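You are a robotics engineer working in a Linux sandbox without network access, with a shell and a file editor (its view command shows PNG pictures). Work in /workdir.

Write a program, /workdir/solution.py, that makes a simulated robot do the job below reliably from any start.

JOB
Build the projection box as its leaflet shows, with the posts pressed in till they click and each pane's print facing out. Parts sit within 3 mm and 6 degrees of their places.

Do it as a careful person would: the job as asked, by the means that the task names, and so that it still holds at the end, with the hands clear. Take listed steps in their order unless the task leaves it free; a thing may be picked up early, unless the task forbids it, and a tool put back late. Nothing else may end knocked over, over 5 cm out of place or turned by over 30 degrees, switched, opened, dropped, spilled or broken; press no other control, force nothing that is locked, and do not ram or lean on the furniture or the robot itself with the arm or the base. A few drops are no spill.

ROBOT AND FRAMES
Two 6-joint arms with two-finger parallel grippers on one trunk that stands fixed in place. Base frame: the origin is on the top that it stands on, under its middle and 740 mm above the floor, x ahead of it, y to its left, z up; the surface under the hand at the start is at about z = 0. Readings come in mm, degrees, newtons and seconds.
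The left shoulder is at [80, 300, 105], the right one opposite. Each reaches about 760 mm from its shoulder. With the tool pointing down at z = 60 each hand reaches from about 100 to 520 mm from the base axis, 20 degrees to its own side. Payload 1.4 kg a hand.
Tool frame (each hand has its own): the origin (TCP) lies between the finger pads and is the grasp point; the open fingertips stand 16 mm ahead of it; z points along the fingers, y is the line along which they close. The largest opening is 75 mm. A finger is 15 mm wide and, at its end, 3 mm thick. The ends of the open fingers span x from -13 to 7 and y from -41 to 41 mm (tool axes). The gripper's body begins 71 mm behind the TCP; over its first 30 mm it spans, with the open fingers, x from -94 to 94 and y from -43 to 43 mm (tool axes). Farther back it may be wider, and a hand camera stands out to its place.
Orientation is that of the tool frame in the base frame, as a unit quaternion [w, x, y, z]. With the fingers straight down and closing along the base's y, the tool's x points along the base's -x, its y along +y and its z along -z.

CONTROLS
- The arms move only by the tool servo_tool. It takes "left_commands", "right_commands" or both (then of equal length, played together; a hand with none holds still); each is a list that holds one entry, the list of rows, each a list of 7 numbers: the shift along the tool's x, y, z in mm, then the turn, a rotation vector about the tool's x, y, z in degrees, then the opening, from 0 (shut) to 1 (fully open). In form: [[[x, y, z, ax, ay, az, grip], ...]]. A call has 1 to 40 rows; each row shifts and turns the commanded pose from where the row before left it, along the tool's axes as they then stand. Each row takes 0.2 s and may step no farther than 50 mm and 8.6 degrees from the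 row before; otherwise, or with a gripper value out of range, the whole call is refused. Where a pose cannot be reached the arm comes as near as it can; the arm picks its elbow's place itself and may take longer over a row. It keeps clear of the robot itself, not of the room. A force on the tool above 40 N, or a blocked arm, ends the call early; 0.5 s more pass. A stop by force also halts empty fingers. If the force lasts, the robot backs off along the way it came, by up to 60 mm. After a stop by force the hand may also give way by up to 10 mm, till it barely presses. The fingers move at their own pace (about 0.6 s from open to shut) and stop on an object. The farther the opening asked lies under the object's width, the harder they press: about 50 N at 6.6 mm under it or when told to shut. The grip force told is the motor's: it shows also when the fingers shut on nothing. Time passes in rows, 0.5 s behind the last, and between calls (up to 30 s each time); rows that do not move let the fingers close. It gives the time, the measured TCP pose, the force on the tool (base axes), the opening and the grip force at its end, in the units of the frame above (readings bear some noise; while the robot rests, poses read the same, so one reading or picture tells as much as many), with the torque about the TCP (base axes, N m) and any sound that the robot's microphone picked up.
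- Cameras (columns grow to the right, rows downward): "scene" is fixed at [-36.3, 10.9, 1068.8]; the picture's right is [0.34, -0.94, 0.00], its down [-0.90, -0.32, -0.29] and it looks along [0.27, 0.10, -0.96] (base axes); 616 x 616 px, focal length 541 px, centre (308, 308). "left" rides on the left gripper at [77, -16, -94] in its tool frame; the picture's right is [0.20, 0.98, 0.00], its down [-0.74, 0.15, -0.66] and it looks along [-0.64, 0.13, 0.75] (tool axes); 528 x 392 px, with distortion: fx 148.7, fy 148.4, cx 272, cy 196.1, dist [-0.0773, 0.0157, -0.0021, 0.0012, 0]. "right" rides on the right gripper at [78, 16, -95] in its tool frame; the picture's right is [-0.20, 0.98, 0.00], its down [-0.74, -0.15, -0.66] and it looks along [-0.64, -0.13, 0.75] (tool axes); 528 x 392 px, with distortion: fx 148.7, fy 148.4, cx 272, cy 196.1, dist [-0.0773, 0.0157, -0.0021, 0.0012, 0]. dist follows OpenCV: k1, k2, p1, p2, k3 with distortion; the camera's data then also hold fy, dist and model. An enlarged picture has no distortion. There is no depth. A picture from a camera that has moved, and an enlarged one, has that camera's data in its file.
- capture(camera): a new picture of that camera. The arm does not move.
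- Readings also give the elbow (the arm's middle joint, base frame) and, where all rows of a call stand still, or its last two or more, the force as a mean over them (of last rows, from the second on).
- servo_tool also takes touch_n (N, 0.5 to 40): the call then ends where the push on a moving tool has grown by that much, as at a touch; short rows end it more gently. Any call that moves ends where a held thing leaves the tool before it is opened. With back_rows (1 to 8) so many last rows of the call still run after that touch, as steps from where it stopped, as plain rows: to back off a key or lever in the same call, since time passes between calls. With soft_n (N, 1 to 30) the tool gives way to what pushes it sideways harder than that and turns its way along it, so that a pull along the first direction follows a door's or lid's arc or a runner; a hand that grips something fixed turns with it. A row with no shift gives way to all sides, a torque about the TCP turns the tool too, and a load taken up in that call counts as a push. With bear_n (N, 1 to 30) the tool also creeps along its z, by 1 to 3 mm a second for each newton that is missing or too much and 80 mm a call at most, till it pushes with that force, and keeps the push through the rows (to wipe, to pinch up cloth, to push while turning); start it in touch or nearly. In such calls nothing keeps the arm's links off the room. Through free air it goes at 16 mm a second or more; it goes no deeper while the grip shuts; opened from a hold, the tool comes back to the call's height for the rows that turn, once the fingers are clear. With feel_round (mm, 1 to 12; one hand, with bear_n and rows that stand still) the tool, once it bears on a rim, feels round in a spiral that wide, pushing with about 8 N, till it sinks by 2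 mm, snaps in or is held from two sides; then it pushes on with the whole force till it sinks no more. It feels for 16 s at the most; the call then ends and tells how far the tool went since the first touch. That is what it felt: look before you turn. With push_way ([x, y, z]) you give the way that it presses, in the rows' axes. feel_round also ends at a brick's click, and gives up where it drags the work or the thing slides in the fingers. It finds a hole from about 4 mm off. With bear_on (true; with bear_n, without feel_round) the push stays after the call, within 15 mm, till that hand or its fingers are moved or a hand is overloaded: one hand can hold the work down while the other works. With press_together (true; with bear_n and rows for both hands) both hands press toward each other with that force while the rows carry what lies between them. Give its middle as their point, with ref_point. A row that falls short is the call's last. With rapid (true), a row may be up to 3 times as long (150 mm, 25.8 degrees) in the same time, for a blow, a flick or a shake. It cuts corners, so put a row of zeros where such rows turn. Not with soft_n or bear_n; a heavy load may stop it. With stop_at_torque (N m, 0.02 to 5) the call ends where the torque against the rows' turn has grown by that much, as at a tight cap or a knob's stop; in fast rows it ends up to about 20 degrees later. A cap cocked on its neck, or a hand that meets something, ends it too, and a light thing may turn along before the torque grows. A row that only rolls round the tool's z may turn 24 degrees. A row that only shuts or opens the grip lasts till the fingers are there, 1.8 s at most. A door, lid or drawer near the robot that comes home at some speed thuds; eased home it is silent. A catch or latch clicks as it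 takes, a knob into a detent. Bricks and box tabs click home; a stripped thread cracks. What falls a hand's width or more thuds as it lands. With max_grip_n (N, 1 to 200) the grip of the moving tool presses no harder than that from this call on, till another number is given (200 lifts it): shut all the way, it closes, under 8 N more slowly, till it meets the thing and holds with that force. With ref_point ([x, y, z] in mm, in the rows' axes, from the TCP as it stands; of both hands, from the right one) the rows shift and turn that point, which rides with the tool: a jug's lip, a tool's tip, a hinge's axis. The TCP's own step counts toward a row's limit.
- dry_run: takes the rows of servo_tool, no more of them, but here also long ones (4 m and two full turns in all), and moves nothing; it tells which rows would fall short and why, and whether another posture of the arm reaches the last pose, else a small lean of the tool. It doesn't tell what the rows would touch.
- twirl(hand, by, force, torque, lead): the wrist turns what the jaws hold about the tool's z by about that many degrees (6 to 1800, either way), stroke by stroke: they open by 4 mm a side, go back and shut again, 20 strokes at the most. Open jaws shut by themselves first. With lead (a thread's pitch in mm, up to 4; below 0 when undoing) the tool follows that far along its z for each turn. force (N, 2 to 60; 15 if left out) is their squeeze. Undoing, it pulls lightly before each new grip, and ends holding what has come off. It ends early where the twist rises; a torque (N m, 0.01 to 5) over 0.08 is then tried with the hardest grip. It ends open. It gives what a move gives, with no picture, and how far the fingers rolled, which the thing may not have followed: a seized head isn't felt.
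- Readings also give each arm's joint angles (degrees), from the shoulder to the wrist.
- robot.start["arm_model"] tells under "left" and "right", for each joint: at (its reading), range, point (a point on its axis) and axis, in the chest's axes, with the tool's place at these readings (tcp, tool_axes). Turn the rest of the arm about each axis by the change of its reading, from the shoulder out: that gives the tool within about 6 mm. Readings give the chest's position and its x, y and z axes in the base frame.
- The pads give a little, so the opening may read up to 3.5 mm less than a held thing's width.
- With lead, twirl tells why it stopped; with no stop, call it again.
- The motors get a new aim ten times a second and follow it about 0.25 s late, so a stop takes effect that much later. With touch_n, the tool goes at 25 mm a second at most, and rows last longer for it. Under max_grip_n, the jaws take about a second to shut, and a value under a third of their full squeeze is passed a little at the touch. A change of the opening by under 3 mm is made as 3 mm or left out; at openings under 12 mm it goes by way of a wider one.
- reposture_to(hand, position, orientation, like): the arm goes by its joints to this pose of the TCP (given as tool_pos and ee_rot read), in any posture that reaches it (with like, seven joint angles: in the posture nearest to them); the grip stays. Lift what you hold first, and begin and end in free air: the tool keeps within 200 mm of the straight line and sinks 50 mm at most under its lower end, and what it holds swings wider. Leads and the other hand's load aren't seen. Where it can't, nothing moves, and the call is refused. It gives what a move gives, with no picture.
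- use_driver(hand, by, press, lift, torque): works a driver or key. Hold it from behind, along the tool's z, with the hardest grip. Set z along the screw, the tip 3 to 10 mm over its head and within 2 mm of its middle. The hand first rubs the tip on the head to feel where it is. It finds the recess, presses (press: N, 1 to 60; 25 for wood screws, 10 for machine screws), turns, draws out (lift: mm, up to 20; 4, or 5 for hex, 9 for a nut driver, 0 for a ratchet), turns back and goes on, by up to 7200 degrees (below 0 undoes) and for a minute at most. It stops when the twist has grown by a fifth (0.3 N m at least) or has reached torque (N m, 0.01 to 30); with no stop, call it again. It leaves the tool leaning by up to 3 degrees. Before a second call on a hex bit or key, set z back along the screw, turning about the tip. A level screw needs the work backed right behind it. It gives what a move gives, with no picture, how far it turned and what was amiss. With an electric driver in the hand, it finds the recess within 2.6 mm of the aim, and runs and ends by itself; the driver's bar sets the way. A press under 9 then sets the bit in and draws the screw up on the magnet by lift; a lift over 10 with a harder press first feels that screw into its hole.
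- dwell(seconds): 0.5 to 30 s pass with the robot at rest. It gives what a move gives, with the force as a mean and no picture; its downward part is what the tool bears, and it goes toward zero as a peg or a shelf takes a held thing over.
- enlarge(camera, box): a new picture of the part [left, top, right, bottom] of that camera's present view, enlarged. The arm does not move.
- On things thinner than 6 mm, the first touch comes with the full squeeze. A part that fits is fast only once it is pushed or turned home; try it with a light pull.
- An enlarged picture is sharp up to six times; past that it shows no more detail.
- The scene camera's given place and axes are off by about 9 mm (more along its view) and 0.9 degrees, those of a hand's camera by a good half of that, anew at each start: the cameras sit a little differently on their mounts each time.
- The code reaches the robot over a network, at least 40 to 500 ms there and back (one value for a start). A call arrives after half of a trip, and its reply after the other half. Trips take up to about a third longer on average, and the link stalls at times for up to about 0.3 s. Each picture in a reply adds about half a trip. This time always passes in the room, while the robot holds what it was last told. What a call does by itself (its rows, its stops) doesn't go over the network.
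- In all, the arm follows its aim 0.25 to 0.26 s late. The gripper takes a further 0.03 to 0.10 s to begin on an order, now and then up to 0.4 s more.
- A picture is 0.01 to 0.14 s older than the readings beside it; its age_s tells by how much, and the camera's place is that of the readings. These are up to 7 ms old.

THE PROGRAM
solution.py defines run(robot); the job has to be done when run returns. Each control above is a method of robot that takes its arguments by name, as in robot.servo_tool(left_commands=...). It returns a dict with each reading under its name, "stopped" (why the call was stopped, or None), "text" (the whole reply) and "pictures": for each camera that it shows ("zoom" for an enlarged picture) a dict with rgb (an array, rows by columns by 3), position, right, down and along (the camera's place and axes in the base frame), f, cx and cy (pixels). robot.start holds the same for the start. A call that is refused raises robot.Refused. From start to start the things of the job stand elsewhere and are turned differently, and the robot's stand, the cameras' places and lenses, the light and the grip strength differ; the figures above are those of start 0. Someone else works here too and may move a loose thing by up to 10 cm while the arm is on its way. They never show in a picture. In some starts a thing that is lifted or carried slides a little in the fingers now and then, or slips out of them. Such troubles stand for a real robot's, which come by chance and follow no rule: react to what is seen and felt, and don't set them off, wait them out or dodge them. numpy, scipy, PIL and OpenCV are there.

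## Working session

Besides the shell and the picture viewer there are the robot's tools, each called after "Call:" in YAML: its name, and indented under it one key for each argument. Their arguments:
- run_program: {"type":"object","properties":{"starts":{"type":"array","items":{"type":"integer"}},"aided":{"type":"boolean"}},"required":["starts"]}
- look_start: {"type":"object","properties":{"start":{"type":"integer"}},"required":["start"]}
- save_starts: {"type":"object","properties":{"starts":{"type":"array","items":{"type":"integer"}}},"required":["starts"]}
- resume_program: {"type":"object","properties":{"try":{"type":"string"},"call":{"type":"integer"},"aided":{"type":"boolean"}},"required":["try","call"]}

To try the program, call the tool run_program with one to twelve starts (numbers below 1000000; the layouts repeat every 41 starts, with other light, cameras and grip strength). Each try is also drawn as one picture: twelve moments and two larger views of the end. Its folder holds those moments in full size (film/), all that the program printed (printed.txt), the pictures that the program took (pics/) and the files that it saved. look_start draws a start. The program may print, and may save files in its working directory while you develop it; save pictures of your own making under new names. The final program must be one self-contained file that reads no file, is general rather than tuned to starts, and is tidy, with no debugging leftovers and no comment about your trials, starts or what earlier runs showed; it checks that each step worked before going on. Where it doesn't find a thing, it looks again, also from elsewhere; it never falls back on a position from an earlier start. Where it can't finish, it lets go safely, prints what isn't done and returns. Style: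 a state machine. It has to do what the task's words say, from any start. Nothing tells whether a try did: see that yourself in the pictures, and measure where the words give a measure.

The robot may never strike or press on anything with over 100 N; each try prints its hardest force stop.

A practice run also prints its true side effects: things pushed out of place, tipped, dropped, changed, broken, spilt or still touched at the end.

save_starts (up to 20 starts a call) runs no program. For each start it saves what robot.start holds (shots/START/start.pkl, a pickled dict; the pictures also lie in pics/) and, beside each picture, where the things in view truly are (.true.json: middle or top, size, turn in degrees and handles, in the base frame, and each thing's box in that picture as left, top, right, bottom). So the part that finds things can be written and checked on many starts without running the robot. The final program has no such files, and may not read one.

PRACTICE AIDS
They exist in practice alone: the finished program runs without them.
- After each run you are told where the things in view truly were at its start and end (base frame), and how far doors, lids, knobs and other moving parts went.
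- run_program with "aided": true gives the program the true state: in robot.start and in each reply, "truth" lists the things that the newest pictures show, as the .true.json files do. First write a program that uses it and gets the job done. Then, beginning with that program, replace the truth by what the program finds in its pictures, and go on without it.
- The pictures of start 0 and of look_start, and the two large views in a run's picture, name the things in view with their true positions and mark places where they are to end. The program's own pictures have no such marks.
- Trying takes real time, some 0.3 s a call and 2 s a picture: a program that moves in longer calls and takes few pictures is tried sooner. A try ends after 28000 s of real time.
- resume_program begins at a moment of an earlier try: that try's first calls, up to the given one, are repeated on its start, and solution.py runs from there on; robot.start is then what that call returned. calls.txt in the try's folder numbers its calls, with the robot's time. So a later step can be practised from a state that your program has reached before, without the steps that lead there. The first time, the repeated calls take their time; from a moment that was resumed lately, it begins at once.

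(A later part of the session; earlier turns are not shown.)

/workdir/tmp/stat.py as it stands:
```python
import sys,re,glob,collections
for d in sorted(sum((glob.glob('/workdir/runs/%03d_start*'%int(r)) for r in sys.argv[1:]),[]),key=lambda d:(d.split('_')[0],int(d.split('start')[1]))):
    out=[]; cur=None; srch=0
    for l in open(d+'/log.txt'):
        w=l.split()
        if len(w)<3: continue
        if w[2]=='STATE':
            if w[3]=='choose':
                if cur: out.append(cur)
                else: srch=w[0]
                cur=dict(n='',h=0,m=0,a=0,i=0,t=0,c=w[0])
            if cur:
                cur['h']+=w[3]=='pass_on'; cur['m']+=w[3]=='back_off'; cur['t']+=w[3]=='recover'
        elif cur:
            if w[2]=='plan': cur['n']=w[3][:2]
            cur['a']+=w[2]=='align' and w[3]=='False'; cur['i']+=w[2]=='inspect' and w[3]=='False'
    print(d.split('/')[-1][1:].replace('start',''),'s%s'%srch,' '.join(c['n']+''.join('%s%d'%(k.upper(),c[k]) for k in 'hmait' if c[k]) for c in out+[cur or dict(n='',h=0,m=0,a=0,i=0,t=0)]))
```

Call:
run_program:
  starts: [37,201,119,22,300,301,302,303,304,305,306,307]
  aided: true

```text
start 37: the program ran to its end; ended at 1493 s after 603 calls; force stops 0; side effects: none; picture: runs/050_start37/film.png
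truly, at the start (base frame, mm): projection base middle [366.0, 136.0, 15.0], turned 89.0 degrees; orange step block middle [212.0, 611.0, 33.0], turned 5.0 degrees; orange round boss middle [189.0, 436.0, 28.0], turned -132.0 degrees; blue pane middle [311.0, -162.0, 57.0], turned -88.0 degrees; green pane middle [396.0, -159.0, 57.0], turned -88.0 degrees; yellow pane middle [366.0, 350.0, 20.0], turned 106.0 degrees; grooved post middle [220.0, -86.0, 70.0], turned -88.0 degrees; grooved post middle [222.0, -146.0, 70.0], turned -88.0 degrees; grooved post middle [224.0, -206.0, 70.0], turned -88.0 degrees; grooved post middle [226.0, -266.0, 70.0], turned -88.0 degrees; parts board middle [338.0, -171.0, 14.0], turned -88.0 degrees; parts board middle [333.0, 473.0, 13.0], turned -89.0 degrees; projection box leaflet middle [631.0, 199.0, 133.0], turned -90.0 degrees; parts board middle [545.0, 435.0, -226.0], turned -90.0 degrees
truly, at the end (base frame, mm): projection base middle [366.0, 136.0, 15.0], turned 89.0 degrees; orange step block middle [366.0, 137.0, 45.0], turned 89.0 degrees; orange round boss middle [365.0, 121.0, 42.0], turned 56.0 degrees; blue pane middle [431.0, 135.0, 67.0], turned 89.0 degrees; green pane middle [367.0, 201.0, 67.0], turned 179.0 degrees; yellow pane middle [366.0, 137.0, 129.0], turned 89.0 degrees; grooved post middle [300.0, 72.0, 68.0], turned -91.0 degrees; grooved post middle [430.0, 70.0, 68.0], turned -1.0 degrees; grooved post middle [432.0, 200.0, 68.0], turned -2.0 degrees; grooved post middle [302.0, 202.0, 68.0], turned -91.0 degrees; parts board middle [333.0, 473.0, 13.0], turned -89.0 degrees; parts board middle [338.0, -170.0, 14.0], turned -88.0 degrees
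599 The projection box is built.

start 201: the program ran to its end; ended at 1574 s after 598 calls; force stops 0; side effects: none; picture: runs/050_start201/film.png
truly, at the start (base frame, mm): projection base middle [366.0, 136.0, 15.0], turned 89.0 degrees; orange step block middle [212.0, 611.0, 33.0], turned 5.0 degrees; orange round boss middle [189.0, 436.0, 28.0], turned -132.0 degrees; blue pane middle [311.0, -162.0, 57.0], turned -88.0 degrees; green pane middle [396.0, -159.0, 57.0], turned -88.0 degrees; yellow pane middle [366.0, 350.0, 20.0], turned 106.0 degrees; grooved post middle [220.0, -86.0, 70.0], turned -88.0 degrees; grooved post middle [222.0, -146.0, 70.0], turned -88.0 degrees; grooved post middle [224.0, -206.0, 70.0], turned -88.0 degrees; grooved post middle [226.0, -266.0, 70.0], turned -88.0 degrees; parts board middle [338.0, -171.0, 14.0], turned -88.0 degrees; parts board middle [333.0, 473.0, 13.0], turned -89.0 degrees; projection box leaflet middle [631.0, 199.0, 133.0], turned -90.0 degrees
truly, at the end (base frame, mm): projection base middle [366.0, 136.0, 15.0], turned 89.0 degrees; orange step block middle [365.0, 136.0, 45.0], turned 88.0 degrees; orange round boss middle [364.0, 121.0, 42.0], turned 36.0 degrees; blue pane middle [431.0, 136.0, 67.0], turned 89.0 degrees; green pane middle [367.0, 201.0, 67.0], turned 179.0 degrees; yellow pane middle [367.0, 136.0, 129.0], turned 89.0 degrees; grooved post middle [430.0, 70.0, 68.0], turned -1.0 degrees; grooved post middle [300.0, 72.0, 68.0], turned -91.0 degrees; grooved post middle [432.0, 200.0, 68.0], turned -1.0 degrees; grooved post middle [302.0, 202.0, 68.0], turned -91.0 degrees; parts board middle [333.0, 473.0, 13.0], turned -89.0 degrees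; parts board middle [338.0, -170.0, 14.0], turned -88.0 degrees
594 The projection box is built.

start 119: the program ran to its end; ended at 1707 s after 681 calls; force stops 0; side effects: none; picture: runs/050_start119/film.png
truly, at the start (base frame, mm): projection base middle [366.0, 136.0, 15.0], turned 89.0 degrees; orange step block middle [212.0, 611.0, 33.0], turned 5.0 degrees; orange round boss middle [189.0, 436.0, 28.0], turned -132.0 degrees; blue pane middle [311.0, -162.0, 57.0], turned -88.0 degrees; green pane middle [396.0, -159.0, 57.0], turned -88.0 degrees; yellow pane middle [366.0, 350.0, 20.0], turned 106.0 degrees; grooved post middle [220.0, -86.0, 70.0], turned -88.0 degrees; grooved post middle [222.0, -146.0, 70.0], turned -88.0 degrees; grooved post middle [224.0, -206.0, 70.0], turned -88.0 degrees; grooved post middle [226.0, -266.0, 70.0], turned -88.0 degrees; parts board middle [338.0, -171.0, 14.0], turned -88.0 degrees; parts board middle [333.0, 473.0, 13.0], turned -89.0 degrees; projection box leaflet middle [631.0, 199.0, 133.0], turned -90.0 degrees
truly, at the end (base frame, mm): projection base middle [366.0, 136.0, 15.0], turned 89.0 degrees; orange step block middle [365.0, 136.0, 45.0], turned 88.0 degrees; orange round boss middle [365.0, 121.0, 42.0], turned 51.0 degrees; blue pane middle [431.0, 136.0, 67.0], turned 89.0 degrees; green pane middle [367.0, 201.0, 67.0], turned 179.0 degrees; yellow pane middle [366.0, 137.0, 129.0], turned 89.0 degrees; grooved post middle [430.0, 70.0, 68.0], turned -2.0 degrees; grooved post middle [300.0, 72.0, 68.0], turned -1.0 degrees; grooved post middle [432.0, 200.0, 68.0], turned -1.0 degrees; grooved post middle [302.0, 202.0, 68.0], turned -91.0 degrees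; parts board middle [333.0, 473.0, 13.0], turned -89.0 degrees; parts board middle [337.0, -170.0, 14.0], turned -88.0 degrees
590 Setback in the state 'align': the green pane cannot be lined up
677 The projection box is built.

start 22: the program ran to its end; ended at 1654 s after 661 calls; force stops 0; side effects: none; picture: runs/050_start22/film.png
truly, at the start (base frame, mm): projection base middle [312.0, -33.0, 15.0], turned -62.0 degrees; orange step block middle [197.0, 161.0, 35.0], turned -46.0 degrees; orange round boss middle [275.0, 205.0, 28.0], turned -163.0 degrees; blue pane middle [310.0, -380.0, 57.0], turned -99.0 degrees; green pane middle [393.0, -393.0, 57.0], turned -99.0 degrees; yellow pane middle [477.0, 324.0, 24.0], turned -167.0 degrees; grooved post middle [235.0, -286.0, 70.0], turned -99.0 degrees; grooved post middle [226.0, -345.0, 70.0], turned -99.0 degrees; grooved post middle [216.0, -405.0, 70.0], turned -99.0 degrees; grooved post middle [206.0, -464.0, 70.0], turned -99.0 degrees; parts board middle [356.0, 275.0, 13.0], turned -90.0 degrees; parts board middle [334.0, -394.0, 14.0], turned -99.0 degrees; projection box leaflet middle [626.0, -40.0, 133.0], turned -90.0 degrees
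truly, at the end (base frame, mm): projection base middle [312.0, -33.0, 15.0], turned -62.0 degrees; orange step block middle [313.0, -33.0, 45.0], turned -62.0 degrees; orange round boss middle [306.0, -19.0, 42.0], turned -160.0 degrees; blue pane middle [254.0, -63.0, 67.0], turned -62.0 degrees; green pane middle [342.0, -90.0, 67.0], turned 28.0 degrees; yellow pane middle [312.0, -33.0, 129.0], turned -62.0 degrees; grooved post middle [400.0, -60.0, 68.0], turned -62.0 degrees; grooved post middle [285.0, -121.0, 68.0], turned -62.0 degrees; grooved post middle [225.0, -6.0, 68.0], turned -62.0 degrees; grooved post middle [339.0, 55.0, 68.0], turned -60.0 degrees; parts board middle [334.0, -394.0, 14.0], turned -99.0 degrees; parts board middle [356.0, 275.0, 13.0], turned -90.0 degrees
657 The projection box is built.

start 300: the program ran to its end; ended at 1375 s after 673 calls; force stops 0; side effects: none; picture: runs/050_start300/film.png
truly, at the start (base frame, mm): projection base middle [264.0, 157.0, 15.0], turned 178.0 degrees; orange step block middle [222.0, 330.0, 35.0], turned 99.0 degrees; orange round boss middle [299.0, 611.0, 20.0], turned 143.0 degrees; blue pane middle [297.0, -116.0, 57.0], turned -94.0 degrees; green pane middle [382.0, -122.0, 57.0], turned -94.0 degrees; yellow pane middle [370.0, 428.0, 27.0], turned -92.0 degrees; grooved post middle [214.0, -31.0, 70.0], turned -94.0 degrees; grooved post middle [210.0, -91.0, 70.0], turned -94.0 degrees; grooved post middle [206.0, -150.0, 70.0], turned -94.0 degrees; grooved post middle [202.0, -210.0, 70.0], turned -94.0 degrees; parts board middle [325.0, 439.0, 13.0], turned -92.0 degrees; parts board middle [323.0, -128.0, 14.0], turned -94.0 degrees;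 projection box leaflet middle [619.0, 232.0, 133.0], turned -88.0 degrees
truly, at the end (base frame, mm): projection base middle [264.0, 157.0, 15.0], turned 178.0 degrees; orange step block middle [264.0, 157.0, 45.0], turned 178.0 degrees; orange round boss middle [280.0, 157.0, 42.0], turned -156.0 degrees; blue pane middle [239.0, -115.0, 24.0], turned -92.0 degrees; green pane middle [345.0, -120.0, 57.0], turned -92.0 degrees; yellow pane middle [370.0, 428.0, 27.0], turned -92.0 degrees; grooved post middle [327.0, 89.0, 68.0], turned -3.0 degrees; grooved post middle [197.0, 94.0, 68.0], turned -92.0 degrees; grooved post middle [202.0, 224.0, 68.0], turned -92.0 degrees; grooved post middle [331.0, 219.0, 68.0], turned -2.0 degrees; parts board middle [287.0, -128.0, 14.0], turned -92.0 degrees
482 Setback in the state 'pass_on': stopped in row 8 (left hand): the held thing left the tool; the commanded pose is now the measured one
520 Setback in the state 'pick': the fingers did not get the blue pane
546 Setback in the state 'pick': the fingers did not get the blue pane
570 Setback in the state 'pick': the fingers did not get the blue pane
594 Setback in the state 'pick': the fingers did not get the blue pane
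625 Setback in the state 'pick': the fingers did not get the blue pane
649 Setback in the state 'pick': the fingers did not get the blue pane
673 Setback in the state 'pick': the fingers did not get the blue pane

start 301: the program ran to its end; ended at 1623 s after 691 calls; force stops 0; side effects: none; picture: runs/050_start301/film.png
truly, at the start (base frame, mm): projection base middle [260.0, 194.0, 15.0], turned 86.0 degrees; orange step block middle [181.0, 580.0, 35.0], turned 48.0 degrees; orange round boss middle [336.0, 317.0, 20.0], turned -172.0 degrees; blue pane middle [285.0, -125.0, 57.0], turned -96.0 degrees; green pane middle [369.0, -133.0, 57.0], turned -96.0 degrees; yellow pane middle [387.0, 601.0, 21.0], turned -149.0 degrees; grooved post middle [205.0, -36.0, 70.0], turned -96.0 degrees; grooved post middle [199.0, -96.0, 70.0], turned -96.0 degrees; grooved post middle [193.0, -156.0, 70.0], turned -96.0 degrees; grooved post middle [187.0, -215.0, 70.0], turned -96.0 degrees; parts board middle [310.0, -137.0, 14.0], turned -96.0 degrees; parts board middle [340.0, 500.0, 13.0], turned -88.0 degrees; projection box leaflet middle [614.0, 81.0, 133.0], turned -89.0 degrees
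truly, at the end (base frame, mm): projection base middle [260.0, 194.0, 15.0], turned 86.0 degrees; orange step block middle [260.0, 193.0, 45.0], turned 86.0 degrees; orange round boss middle [258.0, 177.0, 42.0], turned -63.0 degrees; blue pane middle [324.0, 189.0, 67.0], turned 86.0 degrees; green pane middle [264.0, 258.0, 67.0], turned 176.0 degrees; yellow pane middle [259.0, 195.0, 129.0], turned 86.0 degrees; grooved post middle [190.0, 134.0, 68.0], turned -94.0 degrees; grooved post middle [320.0, 124.0, 68.0], turned -4.0 degrees; grooved post middle [200.0, 263.0, 68.0], turned -95.0 degrees; grooved post middle [329.0, 254.0, 68.0], turned 86.0 degrees; parts board middle [340.0, 500.0, 13.0], turned -88.0 degrees; parts board middle [310.0, -137.0, 14.0], turned -96.0 degrees
687 The projection box is built.

start 302: the program ran to its end; ended at 1592 s after 610 calls; force stops 0; side effects: none; picture: runs/050_start302/film.png
truly, at the start (base frame, mm): projection base middle [231.0, 62.0, 15.0], turned -29.0 degrees; orange step block middle [192.0, 298.0, 35.0], turned -104.0 degrees; orange round boss middle [199.0, 452.0, 28.0], turned -101.0 degrees; blue pane middle [322.0, -268.0, 57.0], turned -90.0 degrees; green pane middle [406.0, -268.0, 57.0], turned -90.0 degrees; yellow pane middle [397.0, 416.0, 27.0], turned -10.0 degrees; grooved post middle [234.0, -188.0, 70.0], turned -90.0 degrees; grooved post middle [234.0, -248.0, 70.0], turned -90.0 degrees; grooved post middle [234.0, -308.0, 70.0], turned -90.0 degrees; grooved post middle [234.0, -368.0, 70.0], turned -90.0 degrees; parts board middle [349.0, -278.0, 14.0], turned -90.0 degrees; parts board middle [307.0, 374.0, 13.0], turned -82.0 degrees; projection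 box leaflet middle [629.0, 23.0, 133.0], turned -91.0 degrees
truly, at the end (base frame, mm): projection base middle [231.0, 62.0, 15.0], turned -29.0 degrees; orange step block middle [232.0, 62.0, 45.0], turned -31.0 degrees; orange round boss middle [218.0, 71.0, 42.0], turned -127.0 degrees; blue pane middle [200.0, 5.0, 67.0], turned -29.0 degrees; green pane middle [288.0, 31.0, 67.0], turned 61.0 degrees; yellow pane middle [232.0, 62.0, 129.0], turned -29.0 degrees; grooved post middle [206.0, 150.0, 68.0], turned -119.0 degrees; grooved post middle [143.0, 37.0, 68.0], turned 61.0 degrees; grooved post middle [320.0, 87.0, 68.0], turned -119.0 degrees; grooved post middle [257.0, -27.0, 68.0], turned -29.0 degrees; parts board middle [349.0, -277.0, 14.0], turned -90.0 degrees; parts board middle [307.0, 374.0, 13.0], turned -82.0 degrees
101 Setback in the state 'pick': the block is not where it was
606 The projection box is built.

start 303: the program ran to its end; ended at 1340 s after 570 calls; force stops 0; side effects: none; picture: runs/050_start303/film.png
truly, at the start (base frame, mm): projection base middle [242.0, 126.0, 15.0], turned 172.0 degrees; orange step block middle [178.0, 521.0, 33.0], turned 20.0 degrees; orange round boss middle [475.0, 350.0, 28.0], turned -119.0 degrees; blue pane middle [305.0, -162.0, 57.0], turned -89.0 degrees; green pane middle [390.0, -160.0, 57.0], turned -89.0 degrees; yellow pane middle [396.0, 496.0, 27.0], turned -170.0 degrees; grooved post middle [215.0, -84.0, 70.0], turned -89.0 degrees; grooved post middle [216.0, -144.0, 70.0], turned -89.0 degrees; grooved post middle [218.0, -204.0, 70.0], turned -89.0 degrees; grooved post middle [219.0, -264.0, 70.0], turned -89.0 degrees; parts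 board middle [332.0, -171.0, 14.0], turned -89.0 degrees; parts board middle [356.0, 475.0, 13.0], turned -90.0 degrees; projection box leaflet middle [626.0, 160.0, 133.0], turned -90.0 degrees
truly, at the end (base frame, mm): projection base middle [241.0, 126.0, 15.0], turned 172.0 degrees; orange step block middle [241.0, 126.0, 45.0], turned 172.0 degrees; orange round boss middle [257.0, 124.0, 42.0], turned -122.0 degrees; blue pane middle [251.0, 190.0, 67.0], turned 172.0 degrees; green pane middle [177.0, 134.0, 67.0], turned -98.0 degrees; yellow pane middle [242.0, 126.0, 129.0], turned 172.0 degrees; grooved post middle [187.0, 199.0, 68.0], turned -98.0 degrees; grooved post middle [296.0, 52.0, 68.0], turned -9.0 degrees; grooved post middle [315.0, 180.0, 68.0], turned -99.0 degrees; grooved post middle [168.0, 71.0, 68.0], turned -8.0 degrees; parts board middle [332.0, -171.0, 14.0], turned -89.0 degrees; parts board middle [356.0, 475.0, 13.0], turned -90.0 degrees
566 The projection box is built.

start 304: the program ran to its end; ended at 1746 s after 818 calls; force stops 0; side effects: none; picture: runs/050_start304/film.png
truly, at the start (base frame, mm): projection base middle [264.0, -170.0, 15.0], turned -152.0 degrees; orange step block middle [159.0, 55.0, 35.0], turned 10.0 degrees; orange round boss middle [155.0, 190.0, 28.0], turned -175.0 degrees; blue pane middle [248.0, -526.0, 57.0], turned -90.0 degrees; green pane middle [333.0, -526.0, 57.0], turned -90.0 degrees; yellow pane middle [355.0, 183.0, 27.0], turned -149.0 degrees; grooved post middle [159.0, -446.0, 70.0], turned -90.0 degrees; grooved post middle [159.0, -506.0, 70.0], turned -90.0 degrees; grooved post middle [159.0, -566.0, 70.0], turned -90.0 degrees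; grooved post middle [159.0, -626.0, 70.0], turned -90.0 degrees; projection box leaflet middle [571.0, -207.0, 133.0], turned -93.0 degrees; parts board middle [297.0, 165.0, 13.0], turned -88.0 degrees; parts board middle [274.0, -536.0, 14.0], turned -90.0 degrees; red drape middle [517.0, 610.0, 21.0], its own corners [[533.0, 645.0, 1.0], [431.0, 710.0, 1.0], [521.0, 528.0, 2.0], [614.0, 539.0, 1.0]], 24% lying open
truly, at the end (base frame, mm): projection base middle [263.0, -170.0, 15.0], turned -152.0 degrees; orange step block middle [263.0, -170.0, 45.0], turned -152.0 degrees; orange round boss middle [277.0, -162.0, 42.0], turned 88.0 degrees; blue pane middle [233.0, -112.0, 67.0], turned -152.0 degrees; green pane middle [206.0, -200.0, 67.0], turned -62.0 degrees; yellow pane middle [264.0, -170.0, 129.0], turned -152.0 degrees; grooved post middle [351.0, -197.0, 68.0], turned 28.0 degrees; grooved post middle [290.0, -82.0, 68.0], turned 28.0 degrees; grooved post middle [237.0, -258.0, 68.0], turned -62.0 degrees; grooved post middle [176.0, -143.0, 68.0], turned 28.0 degrees; projection box leaflet middle [571.0, -207.0, 133.0], turned -93.0 degrees; parts board middle [274.0, -536.0, 14.0], turned -90.0 degrees; parts board middle [297.0, 165.0, 13.0], turned -88.0 degrees; red drape middle [517.0, 610.0, 21.0], its own corners [[533.0, 645.0, 1.0], [431.0, 710.0, 1.0], [521.0, 528.0, 2.0], [614.0, 539.0, 1.0]], 24% lying open
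814 The projection box is built.

start 305: the program ran to its end; ended at 1934 s after 745 calls; force stops 0; side effects: none; picture: runs/050_start305/film.png
truly, at the start (base frame, mm): projection base middle [287.0, 125.0, 15.0], turned -108.0 degrees; orange step block middle [307.0, 549.0, 35.0], turned 12.0 degrees; blue pane middle [317.0, -202.0, 57.0], turned -87.0 degrees; green pane middle [401.0, -197.0, 57.0], turned -87.0 degrees; yellow pane middle [459.0, 425.0, 26.0], turned -174.0 degrees; grooved post middle [225.0, -127.0, 70.0], turned -87.0 degrees; grooved post middle [228.0, -187.0, 70.0], turned -87.0 degrees; grooved post middle [232.0, -247.0, 70.0], turned -87.0 degrees; grooved post middle [235.0, -307.0, 70.0], turned -87.0 degrees; parts board middle [345.0, -210.0, 14.0], turned -87.0 degrees; parts board middle [356.0, 425.0, 13.0], turned -90.0 degrees; projection box leaflet middle [626.0, 110.0, 133.0], turned -90.0 degrees
truly, at the end (base frame, mm): projection base middle [287.0, 125.0, 15.0], turned -108.0 degrees; orange step block middle [286.0, 125.0, 45.0], turned -107.0 degrees; orange round boss middle [291.0, 141.0, 42.0], turned -34.0 degrees; blue pane middle [225.0, 146.0, 67.0], turned -108.0 degrees; green pane middle [266.0, 63.0, 67.0], turned -18.0 degrees; yellow pane middle [287.0, 126.0, 129.0], turned -108.0 degrees; grooved post middle [246.0, 207.0, 68.0], turned -18.0 degrees; grooved post middle [328.0, 43.0, 68.0], turned -19.0 degrees; grooved post middle [204.0, 84.0, 68.0], turned -19.0 degrees; grooved post middle [369.0, 166.0, 68.0], turned 71.0 degrees; parts board middle [356.0, 425.0, 13.0], turned -90.0 degrees; parts board middle [343.0, -209.0, 14.0], turned -87.0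 degrees
595 Setback in the state 'back_off': the top does not go in
691 Setback in the state 'back_off': the top does not go in
741 The projection box is built.

start 306: the program ran to its end; ended at 817 s after 363 calls; force stops 0; side effects: views post1 is still touched; picture: runs/050_start306/film.png
truly, at the start (base frame, mm): projection base middle [267.0, 146.0, 15.0], turned 174.0 degrees; orange step block middle [186.0, 411.0, 35.0], turned -62.0 degrees; orange round boss middle [493.0, 445.0, 28.0], turned -178.0 degrees; blue pane middle [313.0, -138.0, 57.0], turned -90.0 degrees; green pane middle [398.0, -138.0, 57.0], turned -90.0 degrees; yellow pane middle [358.0, 390.0, 22.0], turned -94.0 degrees; grooved post middle [224.0, -59.0, 70.0], turned -90.0 degrees; grooved post middle [224.0, -119.0, 70.0], turned -90.0 degrees; grooved post middle [224.0, -179.0, 70.0], turned -90.0 degrees; grooved post middle [225.0, -239.0, 70.0], turned -90.0 degrees; parts board middle [339.0, -148.0, 14.0], turned -90.0 degrees; parts board middle [343.0, 487.0, 13.0], turned -86.0 degrees; projection box leaflet middle [631.0, 177.0, 133.0], turned -90.0 degrees
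truly, at the end (base frame, mm): projection base middle [334.0, 7.0, 28.0], turned 12.0 degrees; orange step block middle [331.0, 10.0, 58.0], turned 12.0 degrees; orange round boss middle [316.0, 6.0, 54.0], turned -20.0 degrees; blue pane middle [335.0, -238.0, 57.0], turned -88.0 degrees; green pane middle [420.0, -235.0, 57.0], turned -88.0 degrees; yellow pane middle [358.0, 390.0, 22.0], turned -94.0 degrees; grooved post middle [244.0, -162.0, 70.0], turned -88.0 degrees; grooved post middle [408.0, -37.0, 90.0], turned -167.0 degrees; grooved post middle [249.0, -282.0, 70.0], turned -88.0 degrees; grooved post middle [251.0, -342.0, 70.0], turned -88.0 degrees; parts board middle [343.0, 487.0, 13.0], turned -86.0 degrees; parts board middle [362.0, -248.0, 14.0], turned -88.0 degrees; projection box leaflet middle [654.0, 184.0, 133.0], turned -90.0 degrees
225 Setback in the state 'release': a pose is out of reach
266 Setback in the state 'pass_on': a pose is out of reach
287 Setback in the state 'pass_on': a pose is out of reach
291 Setback in the state 'pass_on': stopped in row 40 (right hand): the held thing left the tool; the commanded pose is now the measured one
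326 Setback in the state 'pass_on': a pose is out of reach
334 Setback in the state 'present': the base is not where it was
354 Setback in the state 'pass_on': a pose is out of reach
363 Setback in the state 'pass_on': a pose is out of reach

start 307: the program ran to its end; ended at 1645 s after 666 calls; force stops 0; side effects: none; picture: runs/050_start307/film.png
truly, at the start (base frame, mm): projection base middle [222.0, 129.0, 15.0], turned 85.0 degrees; orange step block middle [177.0, 611.0, 32.0], turned -93.0 degrees; orange round boss middle [319.0, 372.0, 28.0], turned 75.0 degrees; blue pane middle [287.0, -143.0, 57.0], turned -88.0 degrees; green pane middle [371.0, -141.0, 57.0], turned -88.0 degrees; yellow pane middle [474.0, 522.0, 24.0], turned 12.0 degrees; grooved post middle [196.0, -66.0, 70.0], turned -88.0 degrees; grooved post middle [197.0, -126.0, 70.0], turned -88.0 degrees; grooved post middle [199.0, -186.0, 70.0], turned -88.0 degrees; grooved post middle [201.0, -246.0, 70.0], turned -88.0 degrees; parts board middle [313.0, -152.0, 14.0], turned -88.0 degrees; parts board middle [351.0, 494.0, 13.0], turned -92.0 degrees; projection box leaflet middle [611.0, 54.0, 133.0], turned -87.0 degrees
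truly, at the end (base frame, mm): projection base middle [222.0, 129.0, 15.0], turned 85.0 degrees; orange step block middle [222.0, 130.0, 45.0], turned 85.0 degrees; orange round boss middle [221.0, 114.0, 42.0], turned -105.0 degrees; blue pane middle [287.0, 124.0, 67.0], turned 85.0 degrees; green pane middle [228.0, 194.0, 67.0], turned 175.0 degrees; yellow pane middle [222.0, 129.0, 129.0], turned 85.0 degrees; grooved post middle [163.0, 199.0, 68.0], turned -95.0 degrees; grooved post middle [282.0, 59.0, 68.0], turned -5.0 degrees; grooved post middle [293.0, 189.0, 68.0], turned -95.0 degrees; grooved post middle [152.0, 70.0, 68.0], turned -4.0 degrees; parts board middle [351.0, 494.0, 13.0], turned -92.0 degrees; parts board middle [313.0, -152.0, 14.0], turned -88.0 degrees
662 The projection box is built.
```

```bash
cd /workdir; python tmp/stat.py 050; grep -v "nudge" runs/050_start306/log.txt | awk '$1>=186' | cut -c1-200 | grep -v " fit.*spot" | head -150
```

```text
50_22 s143 bl bo po po po po blH2 gr toH2 
50_37 s114 bl bo po po po po blH2 grH2 to 
50_119 s84 bl bo po po po po blH2A1 grH2A1T1 to 
50_201 s86 bl bo po po po po blH2 grH2 to 
50_300 s81 bl bo po po poM3 poH2 blH1T1 blT1 blT1 blT1 blT1 blT1 blT1 bl
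50_301 s72 bl boH1 po po po poH2 grH2A1 blH2 to 
50_302 s95 blT1 bl bo po po poH2 po bl grH2A1 to 
50_303 s75 bl bo po po po po blH2A1 gr to 
50_304 s178 bl bo poA1 poA1 po po grH3 blH2A1 toA1 
50_305 s78 bl bo po po poM1 poH2 bl gr toM10T2 
50_306 s89 bl bo poT1 poH3T3 poH3T3
50_307 s81 bl bo po po po po grH2A2 blH2 toH2 
188  402.0   fingers right 0.0 19.3 [-1. -0.  2.]
190  405.2   fit099 in_hand r post share 0.84 n 528 moved [ 1.2 -1.1 -1.7 -0.2  0.7 -0. ] d 175 4.3s
190  405.2 STATE carry (real 869 s)
190  405.2   plan post ([('r', 40, 29)], 0.4)
190  405.2 STATE present (real 870 s)
194  419.0   fit100 in_hand r post share 0.90 n 296 moved [-0.6  0.3  0.9  0.  -1.  -0.8] d 173 2.0s
194  419.0   fit101 base_in r  share 0.98 n 492 moved [-3.5 -2.   0.6 -0.   0.3 -0.1] d 232 2.1s
194  419.0   arrive True gaps [ 2.5  1.3 65.4] rot [-1.9 -0.2 -1.4] F [0. 1. 1.] w 19.3
198  432.9   hover  gaps [ 2.9  3.6 14.8] rot [ 1.  -0.2  0.2] F [-1. -2. -0.] w 19.3
198  432.9 STATE align (real 911 s)
200  432.9   fit102 base_in r  share 0.92 n 876 moved [ 1.7  1.9 -0.9  0.   0.1 -0.3] d 189 8.8s
200  432.9   fit103 over_base r post share 0.83 n 405 moved [ 5.2 -5.2 -2.5 -1.1 -5.3  0.3] d 179 4.3s
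200  432.9   over_base right [-2.3 -1.8 12.2] [ -4.   -2.7 -89.4] sig [0.8 0.3 1.1 0.3 0.5 1. ]
202  432.9   fit104 base_in l  share 0.99 n 615 moved [ 0.3  0.2  0.3 -0.1  0.  -0. ] d 298 7.1s
202  432.9   fit105 over_base l post share 0.90 n 771 moved [ 4.1 -4.2  2.5  0.3 -0.7  1.6] d 206 4.5s
202  432.9   over_base left [-1.3 -0.8 17.1] [  0.7  -0.2 -88.2] sig [1.  0.5 1.  0.3 0.4 0.3]
202  432.9   gauge  gaps [-2.   0.3 15.1] rot [-1.4 -0.1  1.5] F [-1. -2. -0.] w 19.3
210  452.8   align True gaps [-0.3 -0.6 20.4] rot [-2.5 -0.3  0.9] F [-1. -2. -2.] w 19.3
210  452.8   align    landing [[-0.1, 0.8]]
212  452.8   fit106 base_in r  share 0.92 n 884 moved [ 2.5  1.6 -0.5 -0.   0.1 -0.2] d 193 2.5s
212  452.8   fit107 over_base r post share 0.87 n 495 moved [-0.1 -1.   0.7 -0.2  3.1 -0.7] d 174 1.9s
212  452.8   over_base right [-1.3  0.  21.1] [  0.5   0.4 -89.8] sig [0.9 0.2 1.  0.3 0.5 0.5]
214  452.8   fit108 base_in l  share 0.97 n 628 moved [ 0.4  0.2  0.2 -0.1 -0.  -0. ] d 298 2.7s
214  452.8   fit109 over_base l post share 0.89 n 766 moved [ 1.2 -0.3  1.3  0.5  1.9  0.2] d 202 2.6s
214  452.8   over_base left [-0.6 -1.2 21.7] [  0.   -1.1 -88.9] sig [1.1 0.5 1.  0.3 0.4 0.3]
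214  452.8   gauge  gaps [-1.1 -0.2 20.9] rot [-0.  -0.3  0.8] F [-1. -2. -2.] w 19.3
215  461.7   align True gaps [-0.6 -0.5 15.4] rot [ 0.5 -0.7  0.1] F [-0. -2. -2.] w 19.3
215  461.7   align    landing [[-0.5, 0.1]]
217  461.7   fit110 base_in r  share 0.92 n 866 moved [ 1.4  1.3 -0.1 -0.1  0.2 -0. ] d 189 4.4s
217  461.7   fit111 over_base r post share 0.84 n 562 moved [-0.4  0.9 -0.  -0.   0.7 -0.6] d 174 2.1s
217  461.7   over_base right [ 0.1 -0.2 15.4] [  1.5   0.4 -90.5] sig [0.9 0.2 1.  0.3 0.6 0.4]
219  461.7   fit112 base_in l  share 0.99 n 613 moved [ 0.4  0.3  0.3 -0.1  0.  -0. ] d 298 2.0s
219  461.7   fit113 over_base l post share 0.88 n 780 moved [ 1.1  1.5  0.9  0.7 -0.7  0.2] d 205 3.5s
219  461.7   over_base left [ 0.7 -1.7 16.3] [  0.9  -1.3 -89.7] sig [1.  0.6 1.  0.3 0.4 0.3]
219  461.7   gauge  gaps [ 0.3 -0.3 15.2] rot [ 0.5 -0.9 -0. ] F [-0. -2. -2.] w 19.3
219  461.7   align True gaps [ 0.3 -0.3 15.2] rot [ 0.5 -0.9 -0. ] F [-0. -2. -2.] w 19.3
219  461.7   align    landing [[0.4, 0.3]]
219  461.7 STATE insert (real 1005 s)
220  471.3   peck False gaps [ 0.3 -0.   9.8] rot [ 1.  -1.  -0.1] F [-0.  2.  2.] w 19.3
221  472.9   press right 3.0 [209.5 211.    6.7] [1. 2. 5.] False
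221  472.9   coax True gaps [1.3 1.9 0.7] rot [ 1.9 -1.1 -0.1] F [1. 2. 5.] w 19.3
222  474.1   lower  gaps [1.5 0.2 1.6] rot [ 0.2 -0.2  0. ] F [1. 6. 5.] w 19.3
222  474.1 STATE press (real 1017 s)
223  475.8    text ['heard: snap']
223  475.8   press right 10 [206.9 208.6   3. ] [ 0.  0. 12.] True
224  477.0   press True gaps [1.9 1.  0.6] rot [ 0.3 -0.4 -0.1] F [1. 2. 4.] w 19.3
224  477.0 STATE release (real 1022 s)
225  478.4   fingers right 34.0 34.2 [1. 2. 1.]
225  478.4 PRINT Setback in the state 'release': a pose is out of reach
225  478.4 TROUBLE drive:121 < follow:156 < glide:180 < let_go:128 < release:197 < step:30 Trouble
225  478.4 STATE recover (real 1024 s)
227  483.9 STATE search (real 1027 s)
227  483.9 STATE choose (real 1027 s)
227  483.9   plan post None
227  483.9   plan post None
227  483.9   plan post ([('r', 28, 59)], 1.9)
227  483.9   plan post None
227  483.9 STATE locate (real 1032 s)
232  500.0   fit114 sight r post share 0.94 n 550 moved [ 2.4 -2.6  0.4  0.  -0.3  1.5] d 274 1.2s
232  500.0   sight true error (0 0 0, 0 0)
232  500.0   plan post ([('r', 28, 59)], 1.9)
232  500.0 STATE pick (real 1045 s)
235  509.1   fit115 sight r post share 1.00 n 260 moved [-0.2  1.7  0.8  0.  -0.6 -0.4] d 195 0.3s
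235  509.1   sight true error (-2 0 1, 0 0)
242  518.8   fingers right 0.0 19.3 [ 0. -2.  0.]
244  522.0 SHIFT projection base [-4. -7.  1.] 2 tilt 0
244  522.0 SHIFT orange step block [-3. -7.  1.] 3 tilt 0
244  522.0 SHIFT orange round boss [-3. -6.  1.] 2 tilt 0
244  522.0   fit116 in_hand r post share 0.81 n 482 moved [ 7.  -1.3 -0.6 -0.4 -3.   1.1] d 144 1.8s
244  522.0 STATE carry (real 1069 s)
244  522.0   plan post ([('r', 28, 59)], 1.3)
244  522.0 STATE present (real 1070 s)
247  526.0 SHIFT projection base [-10. -14.   4.] -1 tilt 3
247  526.0 SHIFT orange step block [ -9. -14.   4.] -1 tilt 3
247  526.0 SHIFT orange round boss [ -9. -15.   3.] -1 tilt 3
247  526.0   fit117 in_hand r post share 0.82 n 430 moved [ 9.3  0.7  0.8  0.4 -6.5  0.5] d 152 0.6s
247  526.0   fit118 base_in r  share 0.92 n 337 moved [12.3 23.3  4.8  0.  -2.5  1. ] d 149 3.0s
247  526.0   arrive False gaps [0.2 2.8 1. ] rot [ 2.1 -0.9  0.3] F [-2.  2. -3.] w 19.3
247  526.0 STATE carry (real 1083 s)
247  526.0   plan post ([('r', 28, 59)], 1.2)
247  526.0 STATE present (real 1083 s)
250  532.1 SHIFT projection base [ -6. -12.  -2.] 2 tilt 2
250  532.1 SHIFT orange step block [ -7. -12.  -2.] 2 tilt 2
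250  532.1 SHIFT orange round boss [ -7. -11.  -1.] 2 tilt 2
250  532.1   fit119 in_hand r post share 0.88 n 393 moved [ 7.9 -0.3  0.1 -0.3 -5.7 -0.9] d 158 1.1s
250  532.1   fit120 base_in r  share 0.91 n 405 moved [10.7 12.4  1.9  0.2 -1.5  1.7] d 157 4.8s
250  532.1   arrive False gaps [-0.5  2.2  1.1] rot [ 1.5 -0.6 -0.4] F [-1. -0. -4.] w 19.3
250  532.1 STATE carry (real 1104 s)
250  532.1   plan post ([('r', 28, 59)], 1.1)
250  532.1 STATE present (real 1105 s)
253  537.9 SHIFT projection base [-12. -18.   3.] 2 tilt 3
253  537.9 SHIFT orange step block [-10. -18.   3.] 2 tilt 3
253  537.9 SHIFT orange round boss [-11. -17.   2.] 2 tilt 3
253  537.9   fit121 in_hand r post share 0.78 n 420 moved [11.6  0.9  0.3  0.5 -6.7  1.3] d 166 3.3s
253  537.9   fit122 base_in r  share 0.23 n 565 moved [12.   1.6  1.1 -0.2 -0.5  2. ] d 178 5.3s
253  537.9   arrive False gaps [13.2 22.8  9.8] rot [ 1.8 -3.4  2.3] F [-0.  0. -4.] w 19.3
253  537.9 STATE carry (real 1127 s)
253  537.9   plan post ([('r', 28, 59)], 1.1)
253  537.9 STATE present (real 1128 s)
256  544.2 SHIFT projection base [-4.  2.  2.] -2 tilt 4
256  544.2 SHIFT orange step block [-4.  2.  2.] -2 tilt 4
256  544.2 SHIFT orange round boss [-4.  1.  2.] -2 tilt 4
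256  544.2   fit123 in_hand r post share 0.76 n 403 moved [ 9.7  0.   0.4  0.1 -5.4  0.1] d 173 1.4s
256  544.2   fit124 base_in r  share 0.35 n 580 moved [ 6.8  3.2 -3.   0.2 -0.9 -1.2] d 195 6.3s
256  544.2   arrive False gaps [15.3 18.6 14. ] rot [ 1.9 -3.9  0.7] F [-2.  0. -4.] w 19.3
256  544.2 STATE carry (real 1151 s)
256  544.2   plan post ([('r', 28, 59)], 1.0)
256  544.2 STATE present (real 1151 s)
259  551.1 SHIFT projection base [-2.  4.  1.] 0 tilt 4
259  551.1 SHIFT orange step block [-2.  3.  1.] 0 tilt 4
259  551.1 SHIFT orange round boss [-2.  4.  1.] 0 tilt 4
259  551.1   fit125 in_hand r post share 0.79 n 387 moved [ 9.  -0.  -0.3 -0.1 -6.6 -0.2] d 180 0.6s
259  551.1   fit126 base_in r  share 0.36 n 594 moved [10.7  2.6 -1.7 -0.6 -1.1 -0.6] d 201 2.6s
259  551.1   arrive False gaps [18.2 14.6 14.5] rot [ 0.2 -3.9  0.9] F [-2.  0. -4.] w 19.3
259  551.1 STATE carry (real 1171 s)
259  551.1   plan post ([('r', 28, 59)], 0.9)
259  551.1 STATE present (real 1171 s)
262  558.3 SHIFT projection base [ 0. 14.  3.] 1 tilt 6
262  558.3 SHIFT orange step block [-1. 13.  3.] 1 tilt 6
262  558.3 SHIFT orange round boss [ 0. 12.  3.] 0 tilt 6
262  558.3   fit127 in_hand r post share 0.77 n 343 moved [10.6 -0.   0.9 -0.1 -7.7  0.2] d 186 2.4s
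262  558.3   fit128 base_in r  share 0.31 n 635 moved [11.5 -4.7  1.5 -0.8 -1.2 -1.3] d 210 7.3s
262  558.3   arrive False gaps [19.5  1.6 21.8] rot [-2.5 -4.3  1. ] F [-0. -0. -4.] w 19.3
262  558.3 STATE carry (real 1198 s)
262  558.3   plan post ([('r', 28, 59), ('l', 174, 119), ('r', 41, 29)], 6.4)
262  558.3 STATE pass_on (real 1201 s)
265  572.2 SHIFT projection base [147. -75.  79.] -66 tilt 69
265  572.2 SHIFT orange step block [ 150. -101.   59.] -66 tilt 69
265  572.2 SHIFT orange round boss [ 136. -103.   47.] -105 tilt 72
265  572.2 SHIFT blue pane [-1. -4.  0.] 0 tilt 2
265  572.2 SHIFT green pane [-1. -3.  0.] 0 tilt 2
265  572.2 SHIFT parts board [ 0. -4.  0.] 0 tilt 0
265  572.2   fit129 in_hand r post share 0.48 n 454 moved [-0.4 -4.9 -2.  -3.   1.8 -2. ] d 188 1.0s
266  572.2 SHIFT projection base [ 2. -1. -1.] -2 tilt 69
266  572.2 SHIFT orange step block [ 1. -1.  0.] -2 tilt 69
266  572.2   fit130 in_hand r post share 0.86 n 497 moved [-53.8  -2.4  19.2  -2.1  39.   -0.7] d 144 5.4s
266  572.2 PRINT Setback in the state 'pass_on': a pose is out of reach
266  572.2 TROUBLE travel:163 < approach:73 < hand_over:136 < pass_on:153 < step:30 Trouble
266  572.2 STATE recover (real 1242 s)
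268  577.2 SHIFT orange round boss [ 2. -2. -1.] -1 tilt 72
268  577.2   fit131 in_hand r post share 0.86 n 500 moved [ 0.4  0.  -0.4 -0.3 -2.1 -0.9] d 145 0.6s
268  577.2 STATE search (real 1250 s)
268  577.2 STATE carry (real 1250 s)
268  577.2   plan post ([('r', 28, 59)], 1.3)
268  577.2 STATE present (real 1251 s)
271  585.2 SHIFT projection base [-132.   40.  -86.] 62 tilt 3
271  585.2 SHIFT orange step block [-133.   68.  -67.] 62 tilt 3
271  585.2 SHIFT orange round boss [-120.   70.  -53.] 103 tilt 3
271  585.2 SHIFT blue pane [ 10. -41.   0.] 3 tilt 2
271  585.2 SHIFT green pane [ 10. -38.   0.] 3 tilt 3
```

View /workdir/runs/050_start306/film.png

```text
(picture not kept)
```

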